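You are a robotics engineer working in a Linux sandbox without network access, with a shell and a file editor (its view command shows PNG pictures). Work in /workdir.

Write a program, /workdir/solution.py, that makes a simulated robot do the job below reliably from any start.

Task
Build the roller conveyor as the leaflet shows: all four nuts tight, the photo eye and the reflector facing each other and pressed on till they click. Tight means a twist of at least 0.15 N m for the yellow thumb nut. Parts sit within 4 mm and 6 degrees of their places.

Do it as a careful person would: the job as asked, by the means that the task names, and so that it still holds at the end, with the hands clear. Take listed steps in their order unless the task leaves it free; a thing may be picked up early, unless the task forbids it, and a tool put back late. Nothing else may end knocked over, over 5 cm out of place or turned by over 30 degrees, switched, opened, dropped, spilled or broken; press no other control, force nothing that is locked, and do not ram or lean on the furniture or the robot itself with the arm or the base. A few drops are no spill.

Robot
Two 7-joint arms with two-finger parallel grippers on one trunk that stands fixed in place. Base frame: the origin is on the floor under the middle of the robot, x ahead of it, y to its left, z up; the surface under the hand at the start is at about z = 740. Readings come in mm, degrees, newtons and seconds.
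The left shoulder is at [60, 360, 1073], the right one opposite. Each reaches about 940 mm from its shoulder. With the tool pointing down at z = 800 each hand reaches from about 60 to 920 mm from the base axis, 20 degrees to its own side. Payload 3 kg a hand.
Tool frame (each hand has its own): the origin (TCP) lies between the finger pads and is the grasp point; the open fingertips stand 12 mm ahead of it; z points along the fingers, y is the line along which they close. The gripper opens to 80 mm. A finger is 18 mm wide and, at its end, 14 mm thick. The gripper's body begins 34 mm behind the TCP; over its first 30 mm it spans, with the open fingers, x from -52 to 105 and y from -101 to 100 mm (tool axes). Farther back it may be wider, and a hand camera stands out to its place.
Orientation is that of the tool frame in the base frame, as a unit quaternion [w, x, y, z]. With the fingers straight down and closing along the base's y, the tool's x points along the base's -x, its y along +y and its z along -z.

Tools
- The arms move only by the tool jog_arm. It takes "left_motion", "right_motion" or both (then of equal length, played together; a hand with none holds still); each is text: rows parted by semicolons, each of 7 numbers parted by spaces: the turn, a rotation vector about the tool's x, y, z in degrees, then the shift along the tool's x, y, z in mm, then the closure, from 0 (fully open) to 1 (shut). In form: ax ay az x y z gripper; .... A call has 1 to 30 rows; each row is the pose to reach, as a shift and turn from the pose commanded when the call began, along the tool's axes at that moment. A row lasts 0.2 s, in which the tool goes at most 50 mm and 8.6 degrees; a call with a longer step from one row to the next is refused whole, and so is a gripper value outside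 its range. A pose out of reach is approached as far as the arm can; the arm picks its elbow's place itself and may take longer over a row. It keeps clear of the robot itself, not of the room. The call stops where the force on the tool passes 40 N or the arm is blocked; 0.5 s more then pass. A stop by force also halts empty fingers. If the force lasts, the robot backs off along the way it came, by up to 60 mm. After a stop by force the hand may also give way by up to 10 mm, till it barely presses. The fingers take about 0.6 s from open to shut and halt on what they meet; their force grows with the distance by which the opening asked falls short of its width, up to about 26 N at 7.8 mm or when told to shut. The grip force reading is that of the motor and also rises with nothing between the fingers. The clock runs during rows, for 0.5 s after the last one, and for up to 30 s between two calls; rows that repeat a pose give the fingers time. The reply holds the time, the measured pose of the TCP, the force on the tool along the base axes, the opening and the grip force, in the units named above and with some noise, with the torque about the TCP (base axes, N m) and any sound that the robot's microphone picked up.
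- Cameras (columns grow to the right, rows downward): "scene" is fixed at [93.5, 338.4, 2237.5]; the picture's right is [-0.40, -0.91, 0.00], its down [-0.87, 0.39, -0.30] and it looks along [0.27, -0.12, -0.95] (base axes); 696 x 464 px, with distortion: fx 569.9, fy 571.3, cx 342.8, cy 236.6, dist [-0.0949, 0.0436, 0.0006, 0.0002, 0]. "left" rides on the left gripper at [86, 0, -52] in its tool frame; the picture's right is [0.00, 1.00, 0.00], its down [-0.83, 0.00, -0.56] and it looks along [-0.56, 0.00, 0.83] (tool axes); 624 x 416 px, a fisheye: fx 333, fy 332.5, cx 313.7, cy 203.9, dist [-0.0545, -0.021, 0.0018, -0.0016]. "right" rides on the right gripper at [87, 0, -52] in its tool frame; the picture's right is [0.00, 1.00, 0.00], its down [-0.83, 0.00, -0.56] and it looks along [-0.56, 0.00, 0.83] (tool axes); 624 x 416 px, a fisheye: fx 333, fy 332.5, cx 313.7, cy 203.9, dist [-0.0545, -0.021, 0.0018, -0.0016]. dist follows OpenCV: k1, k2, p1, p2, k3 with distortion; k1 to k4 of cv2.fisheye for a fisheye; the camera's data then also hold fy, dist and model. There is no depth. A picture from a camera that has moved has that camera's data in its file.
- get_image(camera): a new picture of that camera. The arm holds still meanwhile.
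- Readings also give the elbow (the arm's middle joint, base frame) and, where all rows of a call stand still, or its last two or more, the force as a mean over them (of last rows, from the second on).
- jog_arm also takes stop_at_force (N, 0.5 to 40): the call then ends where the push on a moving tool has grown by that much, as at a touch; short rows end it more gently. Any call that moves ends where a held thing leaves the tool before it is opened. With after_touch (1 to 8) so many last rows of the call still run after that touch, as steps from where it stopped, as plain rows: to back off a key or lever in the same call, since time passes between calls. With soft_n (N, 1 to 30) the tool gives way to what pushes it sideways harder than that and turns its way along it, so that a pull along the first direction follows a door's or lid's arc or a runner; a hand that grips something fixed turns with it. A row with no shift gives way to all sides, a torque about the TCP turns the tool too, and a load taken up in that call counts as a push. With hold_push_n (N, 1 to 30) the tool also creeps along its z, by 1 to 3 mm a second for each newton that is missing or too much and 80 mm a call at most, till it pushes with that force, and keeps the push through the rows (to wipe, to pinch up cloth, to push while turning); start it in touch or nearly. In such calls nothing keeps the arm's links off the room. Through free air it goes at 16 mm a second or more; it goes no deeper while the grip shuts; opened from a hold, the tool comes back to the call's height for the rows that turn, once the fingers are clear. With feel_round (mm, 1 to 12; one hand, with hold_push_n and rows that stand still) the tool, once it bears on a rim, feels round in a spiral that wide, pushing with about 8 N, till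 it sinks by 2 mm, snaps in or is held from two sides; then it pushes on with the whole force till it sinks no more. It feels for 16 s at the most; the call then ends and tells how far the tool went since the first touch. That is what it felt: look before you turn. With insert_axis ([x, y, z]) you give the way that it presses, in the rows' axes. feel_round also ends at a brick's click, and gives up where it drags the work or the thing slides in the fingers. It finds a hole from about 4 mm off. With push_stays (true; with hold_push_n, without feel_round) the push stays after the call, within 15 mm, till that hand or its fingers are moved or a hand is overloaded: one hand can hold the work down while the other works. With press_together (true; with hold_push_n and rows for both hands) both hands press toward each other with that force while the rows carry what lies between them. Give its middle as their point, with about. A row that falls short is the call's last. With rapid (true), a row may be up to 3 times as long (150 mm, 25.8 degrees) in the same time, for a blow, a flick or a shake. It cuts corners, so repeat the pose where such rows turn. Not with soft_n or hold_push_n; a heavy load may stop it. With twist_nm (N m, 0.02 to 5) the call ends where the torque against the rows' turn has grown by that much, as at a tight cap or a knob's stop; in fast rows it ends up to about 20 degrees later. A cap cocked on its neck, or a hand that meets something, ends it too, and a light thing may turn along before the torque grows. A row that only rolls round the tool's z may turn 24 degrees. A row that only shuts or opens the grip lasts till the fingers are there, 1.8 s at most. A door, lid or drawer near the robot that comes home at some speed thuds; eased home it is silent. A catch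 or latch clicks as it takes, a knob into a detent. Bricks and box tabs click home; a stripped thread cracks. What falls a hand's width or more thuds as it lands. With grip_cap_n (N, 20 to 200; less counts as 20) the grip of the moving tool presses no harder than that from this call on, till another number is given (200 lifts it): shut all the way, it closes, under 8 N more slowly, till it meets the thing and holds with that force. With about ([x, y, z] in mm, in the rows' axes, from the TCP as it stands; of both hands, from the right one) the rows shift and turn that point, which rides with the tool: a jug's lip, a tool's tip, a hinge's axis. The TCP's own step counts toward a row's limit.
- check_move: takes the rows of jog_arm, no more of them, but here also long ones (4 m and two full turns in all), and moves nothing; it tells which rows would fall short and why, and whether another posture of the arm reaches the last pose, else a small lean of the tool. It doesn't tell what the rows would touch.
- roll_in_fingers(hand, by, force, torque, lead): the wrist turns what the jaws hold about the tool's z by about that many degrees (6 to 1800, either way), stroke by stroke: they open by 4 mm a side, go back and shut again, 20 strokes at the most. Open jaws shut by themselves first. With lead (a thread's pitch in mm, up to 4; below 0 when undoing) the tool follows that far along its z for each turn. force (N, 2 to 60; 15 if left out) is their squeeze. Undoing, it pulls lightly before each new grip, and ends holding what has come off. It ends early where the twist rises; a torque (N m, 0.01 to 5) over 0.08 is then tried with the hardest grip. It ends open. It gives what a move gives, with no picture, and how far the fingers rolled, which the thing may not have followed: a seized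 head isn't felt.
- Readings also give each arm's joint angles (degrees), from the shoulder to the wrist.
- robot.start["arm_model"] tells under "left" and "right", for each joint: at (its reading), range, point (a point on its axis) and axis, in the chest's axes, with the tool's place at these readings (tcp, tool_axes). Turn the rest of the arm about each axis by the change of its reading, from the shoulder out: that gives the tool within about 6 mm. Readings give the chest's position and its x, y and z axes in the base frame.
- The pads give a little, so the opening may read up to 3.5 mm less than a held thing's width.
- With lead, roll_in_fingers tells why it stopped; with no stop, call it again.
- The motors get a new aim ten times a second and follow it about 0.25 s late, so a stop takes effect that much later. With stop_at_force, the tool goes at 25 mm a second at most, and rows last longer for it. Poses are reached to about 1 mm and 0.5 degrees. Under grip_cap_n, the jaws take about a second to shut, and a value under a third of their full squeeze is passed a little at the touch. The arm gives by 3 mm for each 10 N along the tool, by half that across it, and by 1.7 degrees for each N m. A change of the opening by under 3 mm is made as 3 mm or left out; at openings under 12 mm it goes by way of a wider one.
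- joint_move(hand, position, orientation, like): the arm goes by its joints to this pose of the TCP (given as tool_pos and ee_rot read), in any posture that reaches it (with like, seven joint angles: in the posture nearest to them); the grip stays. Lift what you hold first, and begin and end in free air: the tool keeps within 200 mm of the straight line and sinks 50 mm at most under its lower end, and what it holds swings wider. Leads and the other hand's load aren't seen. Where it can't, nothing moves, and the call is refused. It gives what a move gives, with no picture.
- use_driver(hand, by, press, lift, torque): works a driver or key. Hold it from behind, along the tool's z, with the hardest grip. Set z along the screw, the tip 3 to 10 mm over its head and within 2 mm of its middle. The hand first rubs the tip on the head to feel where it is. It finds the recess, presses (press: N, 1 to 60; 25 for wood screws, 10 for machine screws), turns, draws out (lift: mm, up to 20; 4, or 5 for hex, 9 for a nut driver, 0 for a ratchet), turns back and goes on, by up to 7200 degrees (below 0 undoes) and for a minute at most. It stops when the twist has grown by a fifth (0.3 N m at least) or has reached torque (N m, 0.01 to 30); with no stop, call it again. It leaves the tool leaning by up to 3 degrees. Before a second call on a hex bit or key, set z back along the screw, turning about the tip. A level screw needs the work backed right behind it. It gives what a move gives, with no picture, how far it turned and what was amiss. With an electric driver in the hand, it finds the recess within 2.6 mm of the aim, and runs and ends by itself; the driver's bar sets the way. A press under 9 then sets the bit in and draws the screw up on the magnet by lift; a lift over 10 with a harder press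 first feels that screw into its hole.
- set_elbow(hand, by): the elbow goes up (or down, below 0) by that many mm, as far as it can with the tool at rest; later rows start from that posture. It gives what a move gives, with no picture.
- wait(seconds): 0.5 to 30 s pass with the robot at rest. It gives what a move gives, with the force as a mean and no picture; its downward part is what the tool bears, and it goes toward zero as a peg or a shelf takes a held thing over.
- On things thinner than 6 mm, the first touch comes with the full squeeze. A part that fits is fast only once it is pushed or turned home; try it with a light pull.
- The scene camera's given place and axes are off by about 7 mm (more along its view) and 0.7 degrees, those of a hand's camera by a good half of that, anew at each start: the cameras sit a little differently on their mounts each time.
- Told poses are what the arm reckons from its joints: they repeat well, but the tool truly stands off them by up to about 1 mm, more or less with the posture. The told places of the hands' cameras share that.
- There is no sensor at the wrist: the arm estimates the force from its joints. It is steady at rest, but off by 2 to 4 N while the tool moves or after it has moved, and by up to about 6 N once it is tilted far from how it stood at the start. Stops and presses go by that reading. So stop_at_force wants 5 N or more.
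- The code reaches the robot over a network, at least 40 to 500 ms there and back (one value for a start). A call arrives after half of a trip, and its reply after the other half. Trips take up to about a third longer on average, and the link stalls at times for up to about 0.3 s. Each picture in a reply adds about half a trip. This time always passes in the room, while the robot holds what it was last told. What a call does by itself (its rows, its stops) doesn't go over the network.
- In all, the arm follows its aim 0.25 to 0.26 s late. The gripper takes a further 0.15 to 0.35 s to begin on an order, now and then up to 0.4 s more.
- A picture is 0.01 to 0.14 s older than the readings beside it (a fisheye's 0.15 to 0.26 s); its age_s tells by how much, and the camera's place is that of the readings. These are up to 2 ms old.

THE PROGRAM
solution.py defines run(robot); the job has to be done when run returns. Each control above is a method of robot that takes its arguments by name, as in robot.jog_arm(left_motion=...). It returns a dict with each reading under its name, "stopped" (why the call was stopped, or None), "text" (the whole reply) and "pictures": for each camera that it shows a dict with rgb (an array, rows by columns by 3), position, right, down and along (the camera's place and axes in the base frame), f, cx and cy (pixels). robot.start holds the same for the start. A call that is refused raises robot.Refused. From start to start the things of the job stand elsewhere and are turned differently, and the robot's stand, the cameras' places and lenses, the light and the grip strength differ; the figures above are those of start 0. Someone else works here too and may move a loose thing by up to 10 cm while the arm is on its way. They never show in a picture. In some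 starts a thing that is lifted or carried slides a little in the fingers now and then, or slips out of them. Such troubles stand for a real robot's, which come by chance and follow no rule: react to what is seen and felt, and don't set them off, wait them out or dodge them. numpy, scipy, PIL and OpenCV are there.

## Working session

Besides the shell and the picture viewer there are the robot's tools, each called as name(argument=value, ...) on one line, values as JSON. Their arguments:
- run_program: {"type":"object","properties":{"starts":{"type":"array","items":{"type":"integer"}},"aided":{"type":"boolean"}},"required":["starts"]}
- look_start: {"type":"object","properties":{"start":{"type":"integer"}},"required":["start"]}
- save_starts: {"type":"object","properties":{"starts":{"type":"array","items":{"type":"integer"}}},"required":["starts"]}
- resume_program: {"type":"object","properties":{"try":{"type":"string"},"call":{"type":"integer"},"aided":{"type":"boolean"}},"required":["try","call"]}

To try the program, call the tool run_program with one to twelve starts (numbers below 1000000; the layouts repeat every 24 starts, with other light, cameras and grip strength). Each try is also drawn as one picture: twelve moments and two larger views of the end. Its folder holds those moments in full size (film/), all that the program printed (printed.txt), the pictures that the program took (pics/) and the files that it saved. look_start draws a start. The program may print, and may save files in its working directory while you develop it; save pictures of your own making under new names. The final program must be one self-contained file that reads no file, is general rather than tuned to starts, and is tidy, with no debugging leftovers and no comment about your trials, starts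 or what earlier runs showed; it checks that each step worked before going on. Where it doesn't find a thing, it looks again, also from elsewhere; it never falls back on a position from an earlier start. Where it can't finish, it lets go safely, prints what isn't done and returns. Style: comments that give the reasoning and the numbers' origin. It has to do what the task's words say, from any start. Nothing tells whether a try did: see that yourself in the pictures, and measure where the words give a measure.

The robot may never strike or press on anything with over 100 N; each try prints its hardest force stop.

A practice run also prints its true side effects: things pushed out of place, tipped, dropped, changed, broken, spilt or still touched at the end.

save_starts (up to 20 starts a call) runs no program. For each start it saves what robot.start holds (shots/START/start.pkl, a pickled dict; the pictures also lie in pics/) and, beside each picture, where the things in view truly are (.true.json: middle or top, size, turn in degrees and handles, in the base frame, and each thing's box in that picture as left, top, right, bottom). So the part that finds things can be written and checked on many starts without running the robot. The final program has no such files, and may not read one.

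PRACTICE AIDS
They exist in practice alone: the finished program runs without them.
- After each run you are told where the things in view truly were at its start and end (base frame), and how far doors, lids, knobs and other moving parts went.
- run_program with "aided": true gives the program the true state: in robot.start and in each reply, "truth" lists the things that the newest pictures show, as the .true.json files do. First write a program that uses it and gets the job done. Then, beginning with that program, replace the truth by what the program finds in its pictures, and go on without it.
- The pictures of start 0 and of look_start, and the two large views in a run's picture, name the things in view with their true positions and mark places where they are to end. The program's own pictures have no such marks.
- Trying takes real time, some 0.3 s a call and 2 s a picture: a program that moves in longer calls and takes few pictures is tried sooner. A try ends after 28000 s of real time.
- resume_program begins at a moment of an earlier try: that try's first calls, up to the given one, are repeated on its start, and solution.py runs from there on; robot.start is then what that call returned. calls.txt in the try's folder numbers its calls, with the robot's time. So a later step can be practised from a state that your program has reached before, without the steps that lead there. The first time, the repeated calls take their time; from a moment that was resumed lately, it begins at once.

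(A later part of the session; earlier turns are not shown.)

```bash
cd /workdir; cat src/70_lookout.py src/80_builder.py
```

```text
class Lookout:
    """Keeps the site up to date by the hand cameras."""

    def __init__(self, site, arms, planner, pilot):
        self.site, self.arms, self.planner, self.pilot = site, arms, planner, pilot
        self.dice = np.random.default_rng(0)

    def look_from(self, arm, place, yaw, pitch):
        """A picture with the hand at this place, or as much nearer to its shoulder as its reach asks."""
        back = unit((arm.kin.shoulder - place) * (1, 1, 0))
        poses = np.array([pose(place + d * back, hand_down(yaw, pitch)) for d in range(0, 161, 20)])
        self.pilot.travel(arm, poses[np.argmax(self.planner.effort(arm, poses) < 4)])
        return arm.look()

    def look_at(self, point, earlier=(), distance=270.0, facing=Z):
        """A picture of a point from as near the direction `facing` as may be, and unlike the earlier ones."""
        site, choices = self.site, []
        turns = np.array([pose(R=hand_down(yaw, pitch) @ rot(X, side))
                          for yaw in range(-150, 181, 30) for pitch in (-27, -14, 0, 14) for side in (-16, 0, 16)])
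        sight = rot(Y, -27) @ Z             # the clear middle of the picture, between its rim and the fingers
        toward = -turns[:, :3, :3] @ sight
        cost = (np.degrees(np.arccos(np.clip(toward @ facing, -1, 1))) / 20) ** 2
        for view in earlier:
            cost += 12 * np.exp(-(norm(toward - unit(view.eye - point)) / 0.3) ** 2)
        around = point + 15 * np.array([X, -X, Y, -Y]) + 10 * Z
        screens = (site.frame + site.tall + all_boxes(site.mounted)).near(point, distance)
        cost += [10 * screens.hide(point + distance * d, around).mean() for d in toward]
        for arm in self.arms:
            poses = pose(point) @ turns @ pose(-arm.mount[:3, 3] - distance * sight)
            free = np.flatnonzero(hand_boxes(80).clearance(poses, site.obstacles(), 30.0) > 25) if not arm.load else []
            # Turning the hand and calling on the other arm take time.
            way = norm(poses[free, :3, 0] - arm.T[:3, 0]) / 3 + (apart(arm.T, PARK[arm.side])[0] < 10)
            choices += zip(cost[free] + way + self.planner.effort(arm, poses[free]), poses[free], [arm] * len(free))
        cost, T, arm = min(choices, key=lambda choice: choice[0], default=(np.inf, None, None))
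        if not np.isfinite(cost):
            return []
        self.pilot.travel(arm, T)
        if arm.width < 70:
            arm.fingers(80)
        return [arm.look()]

    def take_bearings(self):
        """Finds the frame, the bench and the leaflet, sets the cameras right, and reads the leaflet."""
        site, views = self.site, []
        self.pilot.park(*self.arms)
        site.plate = self.find_frame()
        site.tall = Boxes([box((160, 500), (-500, 500), (-PLATE_LEVEL, 255))]).moved(site.plate)
        x, y, _ = site.plate[:3, 3]
        for arm, side in zip(self.arms, (1, -1)):
            self.calibrate(arm, side)
            views += [self.look_from(arm, *spot) for spot in (((x - 70, y, 970), 0, -3), ((x + 70, y + 300 * side, 1090), 0, -8),
                                                             ((390, y + 300 * side, 1080), 0, -25))]
        site.frame = frame_boxes().moved(site.plate)
        self.measure_bench(views)
        for place in ((0, 0), (-60, 150), (-60, -150)):
            leaflet = find_leaflet(Chart(views, site.plate, BENCH, (60, 340), (-420, 420), site.frame), views, site.frame)
            if leaflet is not None:
                break
            views.append(self.look_from(self.arms[int(place[1] < 0)], (x + place[0], y + place[1], 1050), 0, 0))
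        else:
            raise Setback("the leaflet was not found")
        site.tall = leaflet_boxes(leaflet)
        panel, tries = apply(leaflet, (-20, -135, 47)), []
        for _ in range(4):
            tries += self.look_at(panel, tries, 260, unit(Z - 0.7 * leaflet[:3, 0]))
            reading = tries and read_leaflet(tries[-1], leaflet)
            if reading:
                return leaflet_steps(*reading)
        raise Setback("the leaflet could not be read")

    def find_frame(self):
        for place in ((620, 0), (480, 0), (560, 250), (560, -250)):
            plate, score = find_plate(self.look_from(self.arms[int(place[1] < 0)], (*place, 1080), 0, -18))
            if score > 0.3:
                return pose(plate[:3, 3], rot(Z, heading(plate[:3, 0])))
        raise Setback("the frame was not found")

    def calibrate(self, arm, side):
        """Sights the plate from five turns of the hand: it seems to wander by the camera's error on its mount."""
        site, views, seen = self.site, [], []
        for ahead, yaw, pitch in ((20, 0, -22), (-40, -70, 0), (-40, 0, 0), (-40, 70, 0), (-112, 0, 18),
                                  (-20, -35, -12), (-20, 35, -12), (-70, 0, 8)):
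            view = self.look_from(arm, (site.plate[0, 3] + ahead, site.plate[1, 3] + 20 * side, 945), yaw, pitch)
            plate, score = find_plate(view)
            views.append(view)
            if score > 0.3 and apart(plate, site.plate)[0] < 25:
                seen.append((view.T, plate))
            if len(seen) >= 4 and len(views) >= 5:
                break
        else:
            raise Setback(f"the {arm.side} camera does not show the plate")
        for _ in range(2):
            plate, error = fit_mount(seen)
            arm.mount = arm.mount @ error
            for view in views:
                view.T = view.T @ error
            seen = [(view.T, T) for view in views for T in [register(view, plate)[0]] if T is not None] or seen
        arm.bench = bench_shade(views, plate)
        if arm is self.arms[0]:
            site.plate = pose((*plate[:2, 3], BENCH + PLATE_LEVEL), plate[:3, :3])
        arm.bias = site.plate[:3, 3] - plate[:3, 3]
        arm.T, arm.aim = shifted(arm.T, arm.bias), shifted(arm.aim, arm.bias)

    def measure_bench(self, views):
        """The blue top's outline. Walls rise behind it and on its right; on its left stands another bench."""
        site = self.site
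        chart = Chart(views, site.plate, BENCH, (-450, 560), (-760, 760), site.frame)
        blue = ndimage.binary_opening(chart.shows(BENCH_BLUE) > 0.2, iterations=3)
        (near, far), (right, left) = (axis[blue.sum(k) > 40][[0, -1]] for axis, k in ((chart.xs, 1), (chart.ys, 0)))
        site.bench = chart.frame @ pose(((near + far) / 2, (right + left) / 2, 0)), np.array([far - near, left - right, 0]) / 2
        site.walls = Boxes([box((far - 12, far + 200), (right, left), (0, 1200)),
                            box((near - 600, far), (right - 200, right + 12), (0, 1200)),
                            box((near, far), (left + 70, left + 200), (0, 250))]).moved(chart.frame)

    def take_stock(self, shift=(0, 0)):
        """Goes over the whole bench in strips, and adds the things that are not yet known."""
        site, views = self.site, []
        T, half = site.bench
        for strip, y in enumerate(np.linspace(half[1] - 125, 125 - half[1], 5)):
            for x in np.arange(110 - half[0], half[0] - 100, 215)[::(-1) ** strip]:
                point = apply(T, (x + shift[0], y + shift[1], 10))
                while site.tall.gap(point) < 25:            # draw back into the lane before the leaflet
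                    point = point - 15 * T[:3, 0]
                views += self.look_at(point)
        self.add_things(views, T[:3, 3], half)

    def add_things(self, views, middle, half):
        site = self.site
        x, y, _ = apply(inv(site.plate), middle)
        screens = site.frame + site.tall + all_boxes(site.mounted)
        chart = Chart(views, site.plate, BENCH + 13, (x - half[0], x + half[0]), (y - half[1], y + half[1]), screens)
        site.loose += find_things(chart, views, site.missing(), site.loose + site.mounted, screens)

    def search(self):
        """Looks for the things that have gone: from above their last places, then from round about."""
        site = self.site
        while site.lost:
            kind, spot = site.lost.pop()
            wanted, views = site.missing()[kind], []
            for reach, angle in ((0, 0), (0, 0), (130, 0), (130, 90), (130, 180), (130, 270)):
                point = np.r_[spot[:2], BENCH + 10] + rot(Z, angle) @ X * reach
                if wanted and site.missing()[kind] == wanted and site.on_bench(point, -40):
                    views += self.look_at(point, views if not reach else ())
                    if views:
                        self.add_things(views, spot, (300, 300))

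    def refresh(self, views, spot, reach):
        """Fits anew the loose things round a spot, and strikes off those that are plainly gone."""
        site = self.site
        for thing in [t for t in site.loose if t.boxes().gap(spot) < reach and not any(t is arm.load for arm in self.arms)]:
            kind, screens = thing.kind, site.things(thing, *(t for t in site.loose if t.kind is TRAY))
            if kind.shape.exposure(views[-1], thing.T, screens) < 0.35:
                continue
            T, score = settle_on(kind, thing.T, views, screens, 2.0)
            if score < 0.65 or kind.shape.likeness(views[-1:], T, screens)[0] < 0.5:
                T, score = settle_on(kind, thing.T, views[-1:], screens, 6.0)
            if score > 0.55:
                thing.T = T
            elif kind is not TRAY and kind.shape.likeness(views[-1:], thing.T, screens)[0] < 0.5:
                site.strike_off(thing)

    def sight_load(self, arm, view):
        """Fits the held thing. The pads centre and square it, but between them it may have slid or turned."""
        shape, T = arm.load.kind.shape, view.tool @ arm.grip
        fits = [fit(shape, T, [view], [slide, 0.4, 0.7 * slide, 0.2, turn, 0.3], view.tool[:3, :3])
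                for slide, turn in ((1.2, 0.7), (5, 6))]
        scores = [np.sqrt(share * shape.likeness([view], T)[0]) for T, share in fits]
        best = int(scores[1] > scores[0] + 0.06)
        if scores[best] < 0.5:
            raise Setback(f"the {arm.load.kind.name} is not in the fingers as it should be")
        arm.grip = inv(view.tool) @ fits[best][0]

    def sight_frame(self, view, otherwise):
        """The frame as it stands to the hand in this posture, with the arm's own error in it."""
        plate, _ = register(view, self.site.plate)
        return plate if plate is not None and apart(plate, self.site.plate)[0] < 5 else otherwise

    def sight_seat(self, thing, views, plate):
        """Where a part that should be in its seat truly lies, and how well it shows there."""
        kind, site = thing.kind, self.site
        screens = site.things(thing)
        doubt = [2, 2, 2, 0 if kind in ROLLERS else 2, 3, 0 if kind is NUT else 3]
        T, share = fit(kind.shape, plate @ inv(site.plate) @ thing.T, views, doubt, thing.T[:3, :3], screens)
        return site.plate @ inv(plate) @ T, np.sqrt(share * kind.shape.likeness(views, T, screens)[0])
class Builder:
    def __init__(self, robot):
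        self.site = Site()
        self.arms = [Arm(robot, side) for side in ("left", "right")]
        self.planner = Planner(self.site, self.arms)
        self.pilot = Pilot(self.site, self.arms)
        self.lookout = Lookout(self.site, self.arms, self.planner, self.pilot)

    def close_in(self, move, hand, opening):
        """Brings the hand over its pose at a thing, with two looks on the way. Returns that pose, corrected."""
        arm, thing, planned, views = move.arm, move.thing, move.thing.T, []
        self.pilot.travel(arm, shifted(hand, 110 * Z))
        arm.fingers(opening)
        for height, reach in ((110, 130), (40, 45)):
            if views:
                arm.move(shifted(thing.T @ inv(planned) @ hand, height * Z))
            views.append(arm.look())
            self.lookout.refresh(views, hand[:3, 3], reach + thing.boxes().gap(hand[:3, 3]))
            shift, turn = apart(thing.T @ inv(planned) @ hand, hand)
            if thing not in self.site.loose or shift > 10 or turn > 10:
                raise Setback(f"the {thing.kind.name} does not lie as it did")
        return thing.T @ inv(planned) @ hand

    def widest(self, thing, hand, width, least, most):
        """The opening that leaves the fingers as much room to the part as to its neighbours, and that room."""
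        obstacles, openings = self.site.obstacles(thing), np.arange(width + least, min(width + most, 80) + 1, 1.0)
        rooms = [min(hand_boxes(o).clearance(hand[None], obstacles, 12.0)[0], (o - width) / 2) for o in openings]
        return openings[np.argmax(rooms)], max(rooms)

    def pick(self, move):
        arm, thing = move.arm, move.thing
        grip = inv(move.take) @ thing.T
        opening, _ = self.widest(thing, move.take, move.width, 4, 22)
        hand = self.close_in(move, move.take, opening)
        better, room = self.widest(thing, hand, move.width, 4, 22)
        if room < 0.7:
            raise Setback(f"there is no room for the fingers at the {thing.kind.name}")
        if abs(better - opening) >= 3:
            arm.fingers(better)
        thing.misses += 1
        arm.settle(shifted(hand, 25 * Z))
        arm.move(shifted(arm.aim, -25 * Z), 20, stop_at_force=8)
        arm.fingers(0)
        if not -3 < arm.width - move.width < 2:
            arm.fingers(better)
            raise Setback(f"the fingers closed to {arm.width} mm and not on the {thing.kind.name}")
        thing.misses = 0
        arm.load, arm.grip = thing, shifted(grip, (inv(arm.T) @ thing.T - grip)[:3, 3] * (1, 0, 1))
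        arm.move(shifted(arm.aim, 20 * Z), 50)

    def release(self, arm):
        """Opens the fingers as far as there is room, and draws them off along their pads."""
        thing = arm.load
        opening, _ = self.widest(thing, arm.T, arm.width + 1, 2.5, 12)
        arm.fingers(opening)
        arm.load = None
        across = arm.aim[:3, 1]
        arm.move(shifted(arm.aim, 15 * unit(Z - across[2] * across)), 40)
        arm.move(shifted(arm.aim, 45 * Z))

    def put_down(self, arm, target):
        thing = arm.load
        self.pilot.travel(arm, shifted(target @ inv(arm.grip), 45 * Z))
        self.lookout.sight_load(arm, arm.look())
        hand = target @ inv(arm.grip)
        arm.move(shifted(hand, 12 * Z), 25, stop_at_force=8)
        arm.glide(shifted(hand, -0.7 * Z), 10, stop_at_force=6)
        thing.T = target
        self.release(arm)

    def push(self, move):
        arm, thing = move.arm, move.thing
        start = self.close_in(move, move.start, 0)
        stroke = start[:3, :3] @ move.start[:3, :3].T @ move.stroke
        path = np.array([shifted(start, share * stroke) for share in np.linspace(0, 1, 9)])
        if hand_boxes(0).clearance(path, self.site.obstacles(thing), 2.0).min() < 0.3:
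            raise Setback(f"there is no room to push the {thing.kind.name}")
        thing.misses += 1
        arm.settle(shifted(start, 25 * Z))
        arm.move(shifted(arm.aim, -25 * Z), 20, stop_at_force=8)
        stopped = arm.glide(shifted(arm.aim, stroke), 20, stop_at_force=10)
        way = unit(stroke)
        thing.T = shifted(thing.T, max((arm.T - start)[:3, 3] @ way - 3, 0) * way)
        thing.misses -= not stopped
        arm.move(shifted(arm.aim, -2 * way + 2 * Z), 20)
        arm.move(shifted(arm.aim, 90 * Z))
        self.lookout.refresh([arm.look()], thing.T[:3, 3], 90)

    def mount(self, arm, target, seat):
        """Lowers the held part into its seat, with the frame and the part sighted in one picture."""
        site, thing, kind = self.site, arm.load, arm.load.kind
        place, plate = inv(site.plate) @ target, site.plate
        self.pilot.travel(arm, shifted(target @ inv(arm.grip), (kind.rise + 45) * Z))
        for aside in ((0, 0), (0, 0), (0, 0.8), (0, -0.8), (0.8, 0), (-0.8, 0)):
            view = arm.look()
            plate = self.lookout.sight_frame(view, plate)
            self.lookout.sight_load(arm, view)
            hand = plate @ pose((*aside, 0)) @ place @ inv(arm.grip)
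            arm.settle(shifted(hand, kind.rise * Z), 0.2, 0.15)
            if self.insert(arm, plate @ place):
                break
            arm.move(shifted(hand, (kind.rise + 45) * Z), 60)
        else:
            raise Setback(f"the {kind.name} does not go into its seat")
        if kind is NUT:
            self.tighten(arm, plate @ place)
        thing.T = site.plate @ seat
        self.release(arm)
        site.loose.remove(thing)
        site.mounted.append(thing)
        view = arm.look()
        T, score = self.lookout.sight_seat(thing, [view], self.lookout.sight_frame(view, plate))

    def insert(self, arm, seat):
        """Goes down till the part bears, and tells whether it has got as deep as it should."""
        kind = arm.load.kind
        bottom = shifted(arm.aim, -(kind.rise + kind.push / 3) * Z)     # the arm gives 3 mm for 10 N
        arm.glide(bottom, 10, stop_at_force=kind.push)
        if kind in SENSORS:
            for force in (20, 26):
                if "heard" not in arm.reply["text"]:
                    arm.glide(shifted(arm.aim, -force / 3 * Z), 8, stop_at_force=force)
            if "heard" not in arm.reply["text"]:
                return False
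        height = (arm.T @ arm.grip - seat)[2, 3]
        return height < (STUD_TOP - BAR_TOP - 16 + 1 if kind is NUT else 2.5)

    def tighten(self, arm, seat):
        for _ in range(5):
            stopped = arm.read(arm.robot.roll_in_fingers(hand=arm.side, by=1800, force=15, torque=0.25, lead=1.0))
            arm.resync()
            if stopped:
                break
        arm.load = arm.load
        arm.closure = 1 - arm.width / 80

    def recover(self):
        """After a setback: puts down what a hand still holds, and notes where a thing that it lost should be."""
        for arm in self.arms:
            if arm.load and arm.width < 5:
                arm.load.T = arm.T
                self.site.strike_off(arm.load)
                arm.load = None
            if arm.load:
                self.put_down(arm, arm.load.T)

    def perform(self, move):
        if isinstance(move, Push):
            self.push(move)
        else:
            self.pick(move)
            self.put_down(move.arm, move.target)

    def fill(self, kind, seat, step):
        """Gets a part of this kind into the seat, whatever has to be moved first."""
        site, planner = self.site, self.planner
        for _ in range(16):
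            try:
                self.recover()
                self.lookout.search()
                things = [thing for thing in site.loose if thing.kind is kind]
                if not things:
                    self.lookout.take_stock(self.lookout.dice.uniform(-60, 60, 2))
                    continue
                move, mounts = planner.next_move(things, seat)
                move = move or planner.make_room(things)
                if not move:
                    return False
                if mounts:
                    self.pick(move)
                    self.mount(move.arm, move.target, seat)
                    return True
                self.perform(move)
            except Setback as setback:
                print("Trying again:", setback)
        return False

    def build(self):
        steps = self.lookout.take_bearings()
        self.lookout.take_stock()
        for kind, seats in steps:
            for seat in seats:
                if not self.fill(kind, seat, seats):
                    print("not done", kind.name)
        self.recover()
        self.pilot.park(*self.arms)


def run(robot):
    Builder(robot).build()
```

```bash
cd /workdir; cat dev/lib.py dev/trace.py dev/build.py dev/sub.py dev/p1.py dev/top.py; ls runs; ls
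```

```text
import glob,json,pickle,time,sys,re
for f in sorted(glob.glob('/workdir/src/[0-9]*.py')): exec(compile(open(f).read(),f,'exec'))
np.set_printoptions(suppress=True,precision=2,linewidth=170)
def picture(path):
    path=path[:-4] if path.endswith('.png') else path
    d=json.load(open(path+'.json')); d['rgb']=cv2.imread(path+'.png')[...,::-1].copy(); return d
def save(name,rgb,k=1):
    if rgb.dtype!=np.uint8: rgb=np.clip(rgb,0,255).astype(np.uint8)
    if k!=1: rgb=cv2.resize(rgb,None,fx=k,fy=k,interpolation=cv2.INTER_CUBIC)
    cv2.imwrite('/workdir/view/'+name,rgb[...,::-1] if rgb.ndim==3 else rgb)
def tiles(ims,cols):
    ims=list(ims); h=max(i.shape[0] for i in ims); w=max(i.shape[1] for i in ims)
    ims=[np.pad(i,((0,h-i.shape[0]),(0,w-i.shape[1]))+((0,0),)*(i.ndim-2)) for i in ims]
    while len(ims)%cols: ims.append(np.zeros_like(ims[0]))
    return np.vstack([np.hstack(ims[i:i+cols]) for i in range(0,len(ims),cols)])
def label(im,s):
    im=np.ascontiguousarray(im); cv2.putText(im,str(s),(4,16),0,0.55,(255,255,0),2); return im
def six(T): return np.r_[T[:3,3],turn_vector(T[:3,:3])]
def start_truth(s):
    out=[]
    for c in ('scene','left','right'):
        for t in json.load(open(f'/workdir/shots/{s}/pics/000_{c}.true.json'))['things']:
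            if not any(o['name']==t['name'] and o['centre']==t['centre'] for o in out): out.append(t)
    return out
def start(s): return pickle.load(open(f'/workdir/shots/{s}/start.pkl','rb'))
def tool_of(o,side):
    w,x,y,z=o[side+'_ee_rot']; return pose(o[side+'_tool_pos'],Rotation.from_quat([x,y,z,w]).as_matrix())
def survey(s):
    f=glob.glob(f'/workdir/runs/00[89]_start{s}/survey.pkl')
    if not f: return None
    out=[]; st=start(s)
    for side,o in pickle.load(open(f[0],'rb')):
        v=View(o['pictures'][side]); v.side=side
        v.mount=inv(tool_of(st,side))@View(st['pictures'][side]).told
        v.tool=v.told@inv(v.mount)
        out.append(v)
    return out
def world(s):
    C=pickle.load(open('/workdir/dev/calib.pkl','rb')).get(s)
    if C is None: return None,None
    V=survey(s)
    for v in V:
        E,b=C[v.side]; v.T=shifted(v.told@E,b); v.tool=shifted(v.tool,b)
    for side,ks in (('left',(0,1)),('right',(8,9))):
        b=bench_shade([V[k] for k in ks],C['plate'])
        for v in V:
            if v.side==side: v.bench=b
    return V,C['plate']
DEBUG=False
def draw(v,shape,T,r=40,screens=None,size=300,gamma=.7):
    uv=v.project(T[:3,3]); d=norm(v.eye-T[:3,3]); k=size/2/(333*r/d)
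    M=np.array([[-k,0,size/2+k*uv[0]],[0,-k,size/2+k*uv[1]]])
    im=cv2.warpAffine(v.rgb,M,(size,size),flags=cv2.INTER_CUBIC); im=(255*(im/255)**gamma).astype(np.uint8)
    if shape is None: return im
    p,n,c=shape.outline(v,T,screens)
    for q,cc in zip(v.project(apply(T,p))@M[:,:2].T+M[:,2],c): cv2.circle(im,(int(q[0]*4),int(q[1]*4)),4,(0,255,0) if cc else (255,0,255),-1,shift=2)
    return im
KINDS={k.name:k for k in PARTS+(TRAY,)}; KINDS.update(rail=RAIL,nut=NUT)
def shot(path,s=0,state=None):
    side='left' if 'left' in path.split('/')[-1] else 'right'
    st=start(s); v=View(picture(path)); m=inv(tool_of(st,side))@View(st['pictures'][side]).told
    C=pickle.load(open(state or '/workdir/dev/state0.pkl','rb')); mount,b=C[side]
    v.tool=shifted(v.told@inv(m),b); v.T=v.tool@mount; v.bench=shot.bench[side]; return v
def records(path):
    out=[]
    with open(path,'rb') as f:
        while True:
            try: out.append(pickle.load(f))
            except EOFError: return out
def rundir(r): return glob.glob(f'/workdir/runs/{r}' if '_' in str(r) else f'/workdir/runs/*_start{r}')[-1] if '_' in str(r) else sorted(glob.glob(f'/workdir/runs/*_start{r}'))[-1]
class Run:
    def __init__(s,r):
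        s.d=rundir(r); s.replies=records(s.d+'/replies.pkl'); s.meta={m['n']:m for m in records(s.d+'/views.pkl')}; s.snaps=records(s.d+'/snaps.pkl')
        s.start=s.replies[0][2]; s.Refused=KeyError
        for c in s.start['pictures']: s.start['pictures'][c]=picture(f'{s.d}/pics/000_{c}')
    def view(s,n):
        m=s.meta[n]; v=View(picture(sorted(glob.glob(s.d+'/pics/*.png'),key=lambda f:int(f.split('/')[-1].split('_')[0]))[3+list(s.meta).index(n)])); vars(v).update(m); return v
    def builder(s,n):
        S=[x for x in s.snaps if x['n']<=n][-1]; B=Builder(s); site=B.site
        for k,v in S['site'].items(): setattr(site,k,Boxes(v) if k in ('frame','tall','walls') else v)
        def th(d): t=Thing(KINDS[d['kind']],d['T']); vars(t).update({k:v for k,v in d.items() if k!='kind'}); return t
        site.loose=[th(d) for d in S['loose']]; site.mounted=[th(d) for d in S['mounted']]; site.lost=[(KINDS[k],p) for k,p in S['lost']]
        for a,d in zip(B.arms,S['arms']): vars(a).update(d); a.load=None if d['load'] is None else site.loose[d['load']]
        B.n=S['n']; return B
    def truth(s,n): return s.replies[n][2].get('truth')


# ---- development tracing ----
import pickle, time, os, sys, traceback, io
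np.set_printoptions(suppress=True, precision=1, linewidth=200)
cv2.setNumThreads(1)
KINDS = {k.name: k for k in PARTS + (TRAY,)}
class Tap:
    def __init__(s, robot):
        s.r, s.start, s.Refused, s.n, s.truth, s.t = robot, robot.start, robot.Refused, 0, {}, 0
        s.f = open('replies.pkl', 'wb'); s.keep('start', {}, robot.start)
    def keep(s, name, args, o):
        if isinstance(o, dict):
            s.t = o.get('t', s.t)
            o = dict(o, pictures={k: {a: b for a, b in v.items() if a != 'rgb'} for k, v in o['pictures'].items()})
        pickle.dump((name, args, o), s.f); s.f.flush()
    def __getattr__(s, name):
        def call(**a):
            s.n += 1
            try: o = getattr(s.r, name)(**a)
            except s.Refused as e:
                log('REFUSED', name, e); s.keep(name, a, str(e)); raise
            s.keep(name, a, o)
            heard = [l for l in o['text'].split('\n') if l.startswith('heard')]
            if heard or (o['stopped'] and 'as much as was asked' not in o['stopped']): log('  !', name, (o['stopped'] or '')[:150], *heard)
            return o
        return call
TAP = None; B = None; LOG = None
def log(*a): print(f'[{TAP.n if TAP else 0} {TAP.t if TAP else 0:.0f}s]', *a, flush=True, file=LOG)
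def six(T): return np.r_[T[:3, 3], turn_vector(T[:3, :3])]
def at(T): return '(%.0f,%.0f,%.0f)' % tuple(T[:3, 3])
def wrap_method(cls, name, before=None, after=None):
    f = getattr(cls, name)
    def g(*a, **k):
        c = before(*a, **k) if before else None
        r = f(*a, **k)
        if after: after(r, c, *a, **k)
        return r
    setattr(cls, name, g)
class Pick(pickle.Pickler):
    def persistent_id(s, o):
        return ('kind', o.name) if isinstance(o, Kind) else ('robot',) if isinstance(o, Tap) else None
class Unpick(pickle.Unpickler):
    def persistent_load(s, i): return KINDS[i[1]] if i[0] == 'kind' else TAP
    def find_class(s, m, n): return globals()[n] if m in ('<run_path>', '__main__', 'builtins') and n in globals() else super().find_class(m, n)
def snapshot():
    site = B.site
    d = {k: (v.items if isinstance(v, Boxes) else v) for k, v in vars(site).items() if k not in ('loose', 'mounted', 'lost')}
    things = lambda ts: [dict(vars(t), kind=t.kind.name) for t in ts]
    arms = [{k: v for k, v in vars(a).items() if k not in ('robot', 'kin', 'reply', 'load')} | {'load': site.loose.index(a.load) if a.load in site.loose else None} for a in B.arms]
    with open('snaps.pkl', 'ab') as f:
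        pickle.dump(dict(n=TAP.n, site=d, loose=things(site.loose), mounted=things(site.mounted), lost=[(k.name, p) for k, p in site.lost], arms=arms), f)
def keep_view(r, c, arm):
    r.n = TAP.n; r.side = arm.side
    with open('views.pkl', 'ab') as f: pickle.dump(dict(n=TAP.n, side=arm.side, T=r.T, tool=r.tool, opening=r.opening, bench=r.bench, grip=arm.grip if arm.load else None, load=arm.load and arm.load.kind.name), f)
wrap_method(Arm, 'look', after=keep_view)
def stock(r, c, self, *a):
    for t in self.site.loose[c:]: log('  found', t.kind.name, at(t.T), '%.0f' % heading(level_frame(t.T)[:3, 0]), 'up', t.T[2, :3], '%.2f' % getattr(t, 'score', 0))
    log('  missing', {k.name: n for k, n in self.site.missing().items() if n}, 'cpu %.0f' % time.process_time())
wrap_method(Lookout, 'add_things', lambda self, *a: (snapshot(), len(self.site.loose))[1], stock)
wrap_method(Lookout, 'calibrate', after=lambda r, c, self, arm, side: log('calib', arm.side, six(inv(arm.told_mount) @ arm.mount), arm.bias, self.site.plate[:3, 3]))
wrap_method(Lookout, 'measure_bench', after=lambda r, c, self, v: log('bench', apply(inv(self.site.plate), self.site.bench[0][:3, 3]), self.site.bench[1]))
def refreshed(r, c, self, views, *a):
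    for t, T in c:
        if t not in self.site.loose: log('  gone', t.kind.name, at(T))
        elif apart(t.T, T)[0] > 1.5 or apart(t.T, T)[1] > 2: log('  refit', t.kind.name, at(T), (t.T - T)[:3, 3], '%.1f' % apart(t.T, T)[1])
wrap_method(Lookout, 'refresh', lambda self, *a: [(t, t.T) for t in self.site.loose], refreshed)
wrap_method(Lookout, 'sight_load', lambda self, arm, v: arm.grip, lambda r, c, self, arm, v: log('  load', (arm.grip - c)[:3, 3], turn_vector(arm.grip[:3, :3] @ c[:3, :3].T)))
wrap_method(Lookout, 'sight_frame', after=lambda r, c, self, v, o: r is o and log('  frame not registered'))
wrap_method(Lookout, 'sight_seat', after=lambda r, c, self, t, *a: log('  seat', t.kind.name, (r[0] - t.T)[:3, 3], turn_vector(r[0][:3, :3] @ t.T[:3, :3].T), '%.2f' % r[1]))
wrap_method(Builder, 'pick', lambda self, m: log('PICK', m.arm.side, m.thing.kind.name, at(m.thing.T), '->', at(m.target), 'lean %.0f cost %.1f cpu %.0f' % (lean(m.take), m.cost, time.process_time())))
wrap_method(Builder, 'push', lambda self, m: log('PUSH', m.arm.side, m.thing.kind.name, at(m.thing.T), m.stroke, 'lean %.0f cost %.1f cpu %.0f' % (lean(m.start), m.cost, time.process_time())))
wrap_method(Builder, 'insert', after=lambda r, c, self, arm, seat: log('  insert', r, (arm.T @ arm.grip - seat)[:3, 3], 'F', arm.force, 'stop' if arm.reply['stopped'] else ''))
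wrap_method(Builder, 'tighten', after=lambda r, c, self, arm, seat: log('  tight', (arm.T @ arm.grip - seat)[:3, 3]))
wrap_method(Builder, 'recover', lambda self: snapshot())
def run(robot):
    global TAP, B, LOG
    LOG = open('log.txt', 'w'); out, sys.stdout = sys.stdout, LOG
    TAP = Tap(robot); B = Builder(TAP)
    try:
        if MODE == 'survey':
            steps = B.lookout.take_bearings(); B.lookout.take_stock(); snapshot()
        else: B.build()
    except Exception: traceback.print_exc(file=sys.stdout)
    log('end cpu %.0f' % time.process_time())
    sys.stdout = out; L = open('log.txt').read().split('\n')
    print('setbacks', sum(l.startswith('Trying') for l in L), '|', ' | '.join(l[:100] for l in L[-4:-1] if not l.startswith('[') or 'end cpu' in l))
import glob,sys
mode=sys.argv[1] if len(sys.argv)>1 else 'final'
s='\n\n'.join(open(f).read().strip('\n')+'\n' for f in sorted(glob.glob('/workdir/src/[0-9]*.py')))
if mode!='final':
    s="import os\nos.environ['OMP_NUM_THREADS']=os.environ['OPENBLAS_NUM_THREADS']='1'\n"+s+f"\nMODE={mode!r}\n"+open('/workdir/dev/trace.py').read()
compile(s,'solution.py','exec')
open('/workdir/solution.py','w').write(s); print(len(s.split('\n')),'lines')
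def sub(path,old,new,count=1):
    path=path if '/' in path else '/workdir/src/'+[f for f in __import__('os').listdir('/workdir/src') if f.startswith(path)][0]
    s=open(path).read(); assert old in s,(path,old); open(path,'w').write(s.replace(old,new,count))
exec(open('/workdir/dev/top.py').read().rsplit('#MAIN',1)[0])
class FakeRobot:
    def __init__(s,n): s.start=start(n)
def make(s):
    P,L,th=W[s]; site=Site(); site.plate=P; site.frame=frame_boxes().moved(P)
    site.bench=(P@pose((73.5,2,-11.3)),np.array([348.5,600,0]))
    site.tall=leaflet_boxes(L)+Boxes([box((422,500),(-700,700),(-20,1200)),box((-900,500),(-700,-598),(-20,1200)),box((-275,500),(602,700),(-20,250))]).moved(P)
    th=[Thing(KINDS[{'rail':'guide rail','nut':'thumb nut'}.get(n,n)],T) for n,T in th]
    site.loose=[t for t in th if t.kind in (TRAY,REFLECTOR)]
    tr=start_truth(s)
    for t in tr:
        k=[k for k in PARTS if k.name in t['name']][0]
        if k is REFLECTOR: continue
        near=[x for x in th if x.kind is k and norm(x.T[:2,3]-t['centre'][:2])<9]
        if k in ROLLERS and t['centre'][2] in (751,759): site.loose.append(Thing(k,pose(t['centre'],rot(Z,heading(near[0].T[:3,0]) if near else t['yaw']+90))))
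        elif near: near[0].T[:2,3]=t['centre'][:2]; site.loose.append(near[0])
    for x in th:
        if x.kind is not TRAY and site.missing()[x.kind]>0 and all(norm(x.T[:2,3]-y.T[:2,3])>15 for y in site.loose if y.kind is not TRAY) and site.frame.gap(x.T[:3,3]-8*Z)>2 and all_boxes(y for y in site.loose if y.kind is not TRAY).gap(x.T[:3,3])>8: site.loose.append(x)
    return site,[Arm(FakeRobot(s),side) for side in ('left','right')]
#MAIN
if 1:
  for s in (map(int,sys.argv[1:]) if len(sys.argv)>1 else W):
    site,arms=make(s); pl=Planner(site,arms); out=[]; t0=time.time()
    at=lambda T: '(%.0f,%.0f)'%tuple(apply(inv(site.plate),T[:3,3])[:2])
    def do(m,pre=''):
        tag=pre+m.thing.kind.name.replace(' roller','').split()[-1]
        if isinstance(m,Push):
            out.append(f'[push {tag}{at(m.thing.T)} {norm(m.stroke):.0f}@{heading(m.stroke):.0f} l{lean(m.start):.0f} c{m.cost:.0f}]'); m.thing.T=shifted(m.thing.T,m.stroke-3*unit(m.stroke))
        else:
            out.append(f'[move {tag}{at(m.thing.T)}>{at(m.target)} c{m.cost:.0f}]'); m.thing.T=m.target
    for kind,seats in leaflet_steps([5,7],1):
        for k in range(4):
            m=pl.precaution(kind,seats)
            if not m: break
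            do(m,'PRE ')
        for seat in seats:
            for k in range(5):
                things=[t for t in site.loose if t.kind is kind]
                if not things: out.append('-'); break
                m,final=pl.next_move(things,seat); pre=''
                if not m: m=pl.make_room(things); pre='ROOM '
                if m is None: out.append('FAIL '+kind.name+at(things[0].T)); site.loose.remove(things[0]); break
                if final:
                    out.append(f'{m.arm.side[0]}{m.cost:.0f}'); site.loose.remove(m.thing); site.mounted.append(Thing(kind,site.plate@seat)); break
                do(m,pre)
    print(s,'%.0fs'%(time.time()-t0),' '.join(out),flush=True)
exec(open('/workdir/dev/lib.py').read())
W=pickle.load(open('/workdir/dev/worlds.pkl','rb'))
COL={'blue roller':(40,80,255),'grey roller':(150,150,150),'rail':(255,255,255),'nut':(255,220,0),'end stop':(255,0,0),'photo eye':(0,0,0),'reflector':(255,130,0),'tray':(190,140,80)}
def topview(P,L,th,k=0.33):
    im=np.full((int(720*k),int(1220*k),3),(70,110,140),np.uint8)
    def put(bx,c):
        for B,h in bx.items:
            p=apply(inv(P),apply(B,h*CORNERS)); uv=np.c_[610-p[:,1],430-p[:,0]]*k
            cv2.fillConvexPoly(im,cv2.convexHull((uv*8).astype(np.int32)),c,cv2.LINE_AA,3)
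    f=frame_boxes().moved(P); put(Boxes(f.items[:1]),(110,120,110)); put(Boxes(f.items[1:]),(200,200,200)); put(leaflet_boxes(L),(220,215,200))
    for n,T in sorted(th,key=lambda t:t[0]!='tray'): put(KINDS[n].shape.boxes.moved(T),COL[n])
    return im
#MAIN
if 1:
    save('a.png',tiles([label(np.pad(topview(*W[s]),((2,2),(2,2),(0,0))),f'{s} {W[s][0][0,3]:.0f},{W[s][0][1,3]:.0f}') for s in W],4))
002_start1
004_start0
005_start0
006_start0
007_start0
008_start0
008_start1
008_start10
008_start11
008_start2
008_start3
008_start4
008_start5
008_start6
008_start7
008_start8
008_start9
009_start12
009_start13
009_start14
009_start15
009_start16
009_start17
009_start18
009_start19
009_start20
009_start21
009_start22
009_start23
010_start0
011_start0
012_start0
013_start0
014_start0
015_start0
016_start0
017_start0
018_start0
019_start0
020_start25
020_start26
020_start27
020_start28
020_start29
020_start30
020_start31
020_start32
020_start33
020_start34
020_start35
020_start36
021_start0
dev
pics
runs
shots
solution.py
src
start0
view
```

```bash
cd /workdir; python dev/top.py; ls view | head -50; ls runs/021_start0; grep -v found runs/021_start0/log.txt | uniq -c | cut -c1-170 | head -150
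```

```text
a.png
b.png
leaf.png
sc0.png
sc1.png
surv.png
calls.txt
film
film.png
log.txt
pics
printed.txt
replies.pkl
snaps.pkl
solution.py
views.pkl
      1 [21 34s] calib left [-0.9  1.1  2.   0.5 -0.   0.1] [0.  0.  0.2] [565.5  55.4 751.3]
      1 [47 77s] calib right [-1.9  5.1  2.5  0.1 -0.1  0.1] [-0.5  0.5 -1.3] [565.5  55.4 751.3]
      1 [56 92s] bench [ 71.    4.  -11.3] [347. 598.   0.]
      1 [116 185s]   missing {} cpu 31
      1 [116 185s] PICK right blue roller (762,-308,749) -> (565,15,802) lean 0 cost 0.0 cpu 31
      1 [120 201s]   refit tray (600,-213,744) [ 0.4 -1.8 -0. ] 0.2
      1 [131 216s]   load [ 0.   0.3 -0.8] [-0.  0.  0.]
      1 [139 227s]   insert True [ 0.4  0.2 -0.8] F [-0.5  0.6  3.9] 
      1 [144 233s]   seat blue roller [ 1.1  0.1 -1.7] [0.  0.3 0.2] 0.85
      1 [144 233s] PICK left blue roller (595,392,758) -> (565,-61,802) lean 0 cost 1.1 cpu 33
      1 [164 263s]   ! jog_arm stopped in row 4 (left hand): the held thing left the tool; the commanded pose is now the measured one heard: thud
      1 Trying again: the left arm was stopped: stopped in row 4 (left hand): the held thing left the tool; the commanded pose is now the measured one
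      1 [168 268s]   missing {} cpu 34
      1 [168 268s] PICK left blue roller (593,393,759) -> (565,-61,802) lean 0 cost 0.6 cpu 34
      1 [190 297s]   load [ 0.1  0.2 -0.4] [-0.   0.1  0.1]
      1 [198 308s]   insert True [ 0.1 -0.2 -0.8] F [-0.3 -0.1  0.6] 
      1 [203 313s]   seat blue roller [ 0.3 -0.1 -1.2] [-0.  -0.2  0.2] 0.90
      1 [203 313s] PICK left grey roller (755,474,750) -> (566,53,802) lean 0 cost 0.4 cpu 36
      1 [210 326s]   refit tray (595,370,743) [1.3 1.  0. ] 0.1
      1 [225 350s]   load [-0.   0.2 -0.5] [-0.  -0.3  0.1]
      1 [233 360s]   insert True [ 0.4 -0.1 -0.3] F [-0.9  0.7  2.1] 
      1 [238 366s]   seat grey roller [0.  0.6 0.1] [0.  0.8 0.1] 0.80
      1 [238 366s] PICK right grey roller (534,-407,749) -> (565,-23,802) lean 0 cost 0.4 cpu 38
      1 [257 393s]   load [ 0.   0.3 -0.8] [0.  0.  0.1]
      1 [265 404s]   insert True [ 0.6  0.3 -0.5] F [-1.3  1.4 -0.4] stop
      1 [270 410s]   seat grey roller [ 1.6 -0.2 -1. ] [-0.  -0.2 -0.3] 0.90
      1 [270 410s] PICK left grey roller (481,-199,750) -> (566,91,802) lean 0 cost 0.5 cpu 40
      1 [279 427s]   refit tray (600,-216,744) [-1.4  2.7  0. ] 0.2
      1 [279 427s]   refit reflector (421,-325,752) [ 0.1  1.7 -0.1] 1.0
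      1 Trying again: the left arm has no free way
      1 [296 449s]   load [ 0.1  0.1 -0.3] [-0.  -0.2 -0.1]
      1 [301 458s] PICK left grey roller (541,483,750) -> (566,91,802) lean 0 cost 0.5 cpu 41
      1 Trying again: the left arm has no free way
      1 [301 458s] PICK left grey roller (541,483,750) -> (566,91,802) lean 0 cost 0.5 cpu 42
      1 Trying again: the left arm has no free way
      1 [301 458s] PICK left grey roller (541,483,750) -> (566,91,802) lean 0 cost 0.5 cpu 43
      1 Trying again: the left arm has no free way
      1 [301 458s] PICK left grey roller (541,483,750) -> (566,91,802) lean 0 cost 0.5 cpu 43
      1 Trying again: the left arm has no free way
      1 [301 458s] PICK left grey roller (541,483,750) -> (566,91,802) lean 0 cost 0.5 cpu 44
      1 Trying again: the left arm has no free way
      1 [301 458s] PICK left grey roller (541,483,750) -> (566,91,802) lean 0 cost 0.5 cpu 45
      1 Trying again: the left arm has no free way
      1 [301 458s] PICK left grey roller (541,483,750) -> (566,91,802) lean 0 cost 0.5 cpu 45
      1 Trying again: the left arm has no free way
      1 [301 458s] PICK left grey roller (541,483,750) -> (566,91,802) lean 0 cost 0.5 cpu 46
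      1 Trying again: the left arm has no free way
      1 [301 458s] PICK left grey roller (541,483,750) -> (566,91,802) lean 0 cost 0.5 cpu 46
      1 Trying again: the left arm has no free way
      1 [301 458s] PICK left grey roller (541,483,750) -> (566,91,802) lean 0 cost 0.5 cpu 47
      1 Trying again: the left arm has no free way
      1 [301 458s] PICK left grey roller (541,483,750) -> (566,91,802) lean 0 cost 0.5 cpu 48
      1 Trying again: the left arm has no free way
      1 [301 458s] PICK left grey roller (541,483,750) -> (566,91,802) lean 0 cost 0.5 cpu 48
      1 Trying again: the left arm has no free way
      1 [301 458s] PICK left grey roller (541,483,750) -> (566,91,802) lean 0 cost 0.5 cpu 49
      1 Trying again: the left arm has no free way
      1 [301 458s] PICK left grey roller (541,483,750) -> (566,91,802) lean 0 cost 0.5 cpu 49
      1 Trying again: the left arm has no free way
      1 [301 458s] PICK left grey roller (541,483,750) -> (566,91,802) lean 0 cost 0.5 cpu 50
      1 Trying again: the left arm has no free way
      1 not done grey roller
      1 [301 458s] PICK left grey roller (541,483,750) -> (566,129,802) lean 0 cost 0.2 cpu 51
      1 Trying again: the left arm has no free way
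      1 [301 458s] PICK left grey roller (541,483,750) -> (566,129,802) lean 0 cost 0.2 cpu 51
      1 Trying again: the left arm has no free way
      1 [301 458s] PICK left grey roller (541,483,750) -> (566,129,802) lean 0 cost 0.2 cpu 52
      1 Trying again: the left arm has no free way
      1 [301 458s] PICK left grey roller (541,483,750) -> (566,129,802) lean 0 cost 0.2 cpu 52
      1 Trying again: the left arm has no free way
      1 [301 458s] PICK left grey roller (541,483,750) -> (566,129,802) lean 0 cost 0.2 cpu 53
      1 Trying again: the left arm has no free way
      1 [301 458s] PICK left grey roller (541,483,750) -> (566,129,802) lean 0 cost 0.2 cpu 54
      1 Trying again: the left arm has no free way
      1 [301 458s] PICK left grey roller (541,483,750) -> (566,129,802) lean 0 cost 0.2 cpu 54
      1 Trying again: the left arm has no free way
      1 [301 458s] PICK left grey roller (541,483,750) -> (566,129,802) lean 0 cost 0.2 cpu 55
      1 Trying again: the left arm has no free way
      1 [301 458s] PICK left grey roller (541,483,750) -> (566,129,802) lean 0 cost 0.2 cpu 56
      1 Trying again: the left arm has no free way
      1 [301 458s] PICK left grey roller (541,483,750) -> (566,129,802) lean 0 cost 0.2 cpu 56
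      1 Trying again: the left arm has no free way
      1 [301 458s] PICK left grey roller (541,483,750) -> (566,129,802) lean 0 cost 0.2 cpu 57
      1 Trying again: the left arm has no free way
      1 [301 458s] PICK left grey roller (541,483,750) -> (566,129,802) lean 0 cost 0.2 cpu 57
      1 Trying again: the left arm has no free way
      1 [301 458s] PICK left grey roller (541,483,750) -> (566,129,802) lean 0 cost 0.2 cpu 58
      1 Trying again: the left arm has no free way
      1 [301 458s] PICK left grey roller (541,483,750) -> (566,129,802) lean 0 cost 0.2 cpu 59
      1 Trying again: the left arm has no free way
      1 [301 458s] PICK left grey roller (541,483,750) -> (566,129,802) lean 0 cost 0.2 cpu 59
      1 Trying again: the left arm has no free way
      1 [301 458s] PICK left grey roller (541,483,750) -> (566,129,802) lean 0 cost 0.2 cpu 60
      1 Trying again: the left arm has no free way
      1 not done grey roller
      1 [301 458s] PICK left grey roller (541,483,750) -> (566,167,802) lean 0 cost 0.2 cpu 61
      1 Trying again: the left arm has no free way
      1 [301 458s] PICK left grey roller (541,483,750) -> (566,167,802) lean 0 cost 0.2 cpu 61
      1 Trying again: the left arm has no free way
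      1 [301 458s] PICK left grey roller (541,483,750) -> (566,167,802) lean 0 cost 0.2 cpu 62
      1 Trying again: the left arm has no free way
      1 [301 458s] PICK left grey roller (541,483,750) -> (566,167,802) lean 0 cost 0.2 cpu 63
      1 Trying again: the left arm has no free way
      1 [301 458s] PICK left grey roller (541,483,750) -> (566,167,802) lean 0 cost 0.2 cpu 63
      1 Trying again: the left arm has no free way
      1 [301 458s] PICK left grey roller (541,483,750) -> (566,167,802) lean 0 cost 0.2 cpu 64
      1 Trying again: the left arm has no free way
      1 [301 458s] PICK left grey roller (541,483,750) -> (566,167,802) lean 0 cost 0.2 cpu 64
      1 Trying again: the left arm has no free way
      1 [301 458s] PICK left grey roller (541,483,750) -> (566,167,802) lean 0 cost 0.2 cpu 65
      1 Trying again: the left arm has no free way
      1 [301 458s] PICK left grey roller (541,483,750) -> (566,167,802) lean 0 cost 0.2 cpu 65
      1 Trying again: the left arm has no free way
      1 [301 458s] PICK left grey roller (541,483,750) -> (566,167,802) lean 0 cost 0.2 cpu 66
      1 Trying again: the left arm has no free way
      1 [301 458s] PICK left grey roller (541,483,750) -> (566,167,802) lean 0 cost 0.2 cpu 66
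      1 Trying again: the left arm has no free way
      1 [301 458s] PICK left grey roller (541,483,750) -> (566,167,802) lean 0 cost 0.2 cpu 67
      1 Trying again: the left arm has no free way
      1 [301 458s] PICK left grey roller (541,483,750) -> (566,167,802) lean 0 cost 0.2 cpu 68
      1 Trying again: the left arm has no free way
      1 [301 458s] PICK left grey roller (541,483,750) -> (566,167,802) lean 0 cost 0.2 cpu 68
      1 Trying again: the left arm has no free way
      1 [301 458s] PICK left grey roller (541,483,750) -> (566,167,802) lean 0 cost 0.2 cpu 69
      1 Trying again: the left arm has no free way
      1 [301 458s] PICK left grey roller (541,483,750) -> (566,167,802) lean 0 cost 0.2 cpu 69
      1 Trying again: the left arm has no free way
      1 not done grey roller
      1 [301 458s] PICK left grey roller (541,483,750) -> (566,205,802) lean 0 cost 0.2 cpu 70
      1 Trying again: the left arm has no free way
      1 [301 458s] PICK left grey roller (541,483,750) -> (566,205,802) lean 0 cost 0.2 cpu 71
      1 Trying again: the left arm has no free way
      1 [301 458s] PICK left grey roller (541,483,750) -> (566,205,802) lean 0 cost 0.2 cpu 71
      1 Trying again: the left arm has no free way
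      1 [301 458s] PICK left grey roller (541,483,750) -> (566,205,802) lean 0 cost 0.2 cpu 72
      1 Trying again: the left arm has no free way
      1 [301 458s] PICK left grey roller (541,483,750) -> (566,205,802) lean 0 cost 0.2 cpu 73
      1 Trying again: the left arm has no free way
      1 [301 458s] PICK left grey roller (541,483,750) -> (566,205,802) lean 0 cost 0.2 cpu 73
      1 Trying again: the left arm has no free way
      1 [301 458s] PICK left grey roller (541,483,750) -> (566,205,802) lean 0 cost 0.2 cpu 74
      1 Trying again: the left arm has no free way
      1 [301 458s] PICK left grey roller (541,483,750) -> (566,205,802) lean 0 cost 0.2 cpu 75
      1 Trying again: the left arm has no free way
      1 [301 458s] PICK left grey roller (541,483,750) -> (566,205,802) lean 0 cost 0.2 cpu 75
      1 Trying again: the left arm has no free way
      1 [301 458s] PICK left grey roller (541,483,750) -> (566,205,802) lean 0 cost 0.2 cpu 76
      1 Trying again: the left arm has no free way
      1 [301 458s] PICK left grey roller (541,483,750) -> (566,205,802) lean 0 cost 0.2 cpu 76
      1 Trying again: the left arm has no free way
```

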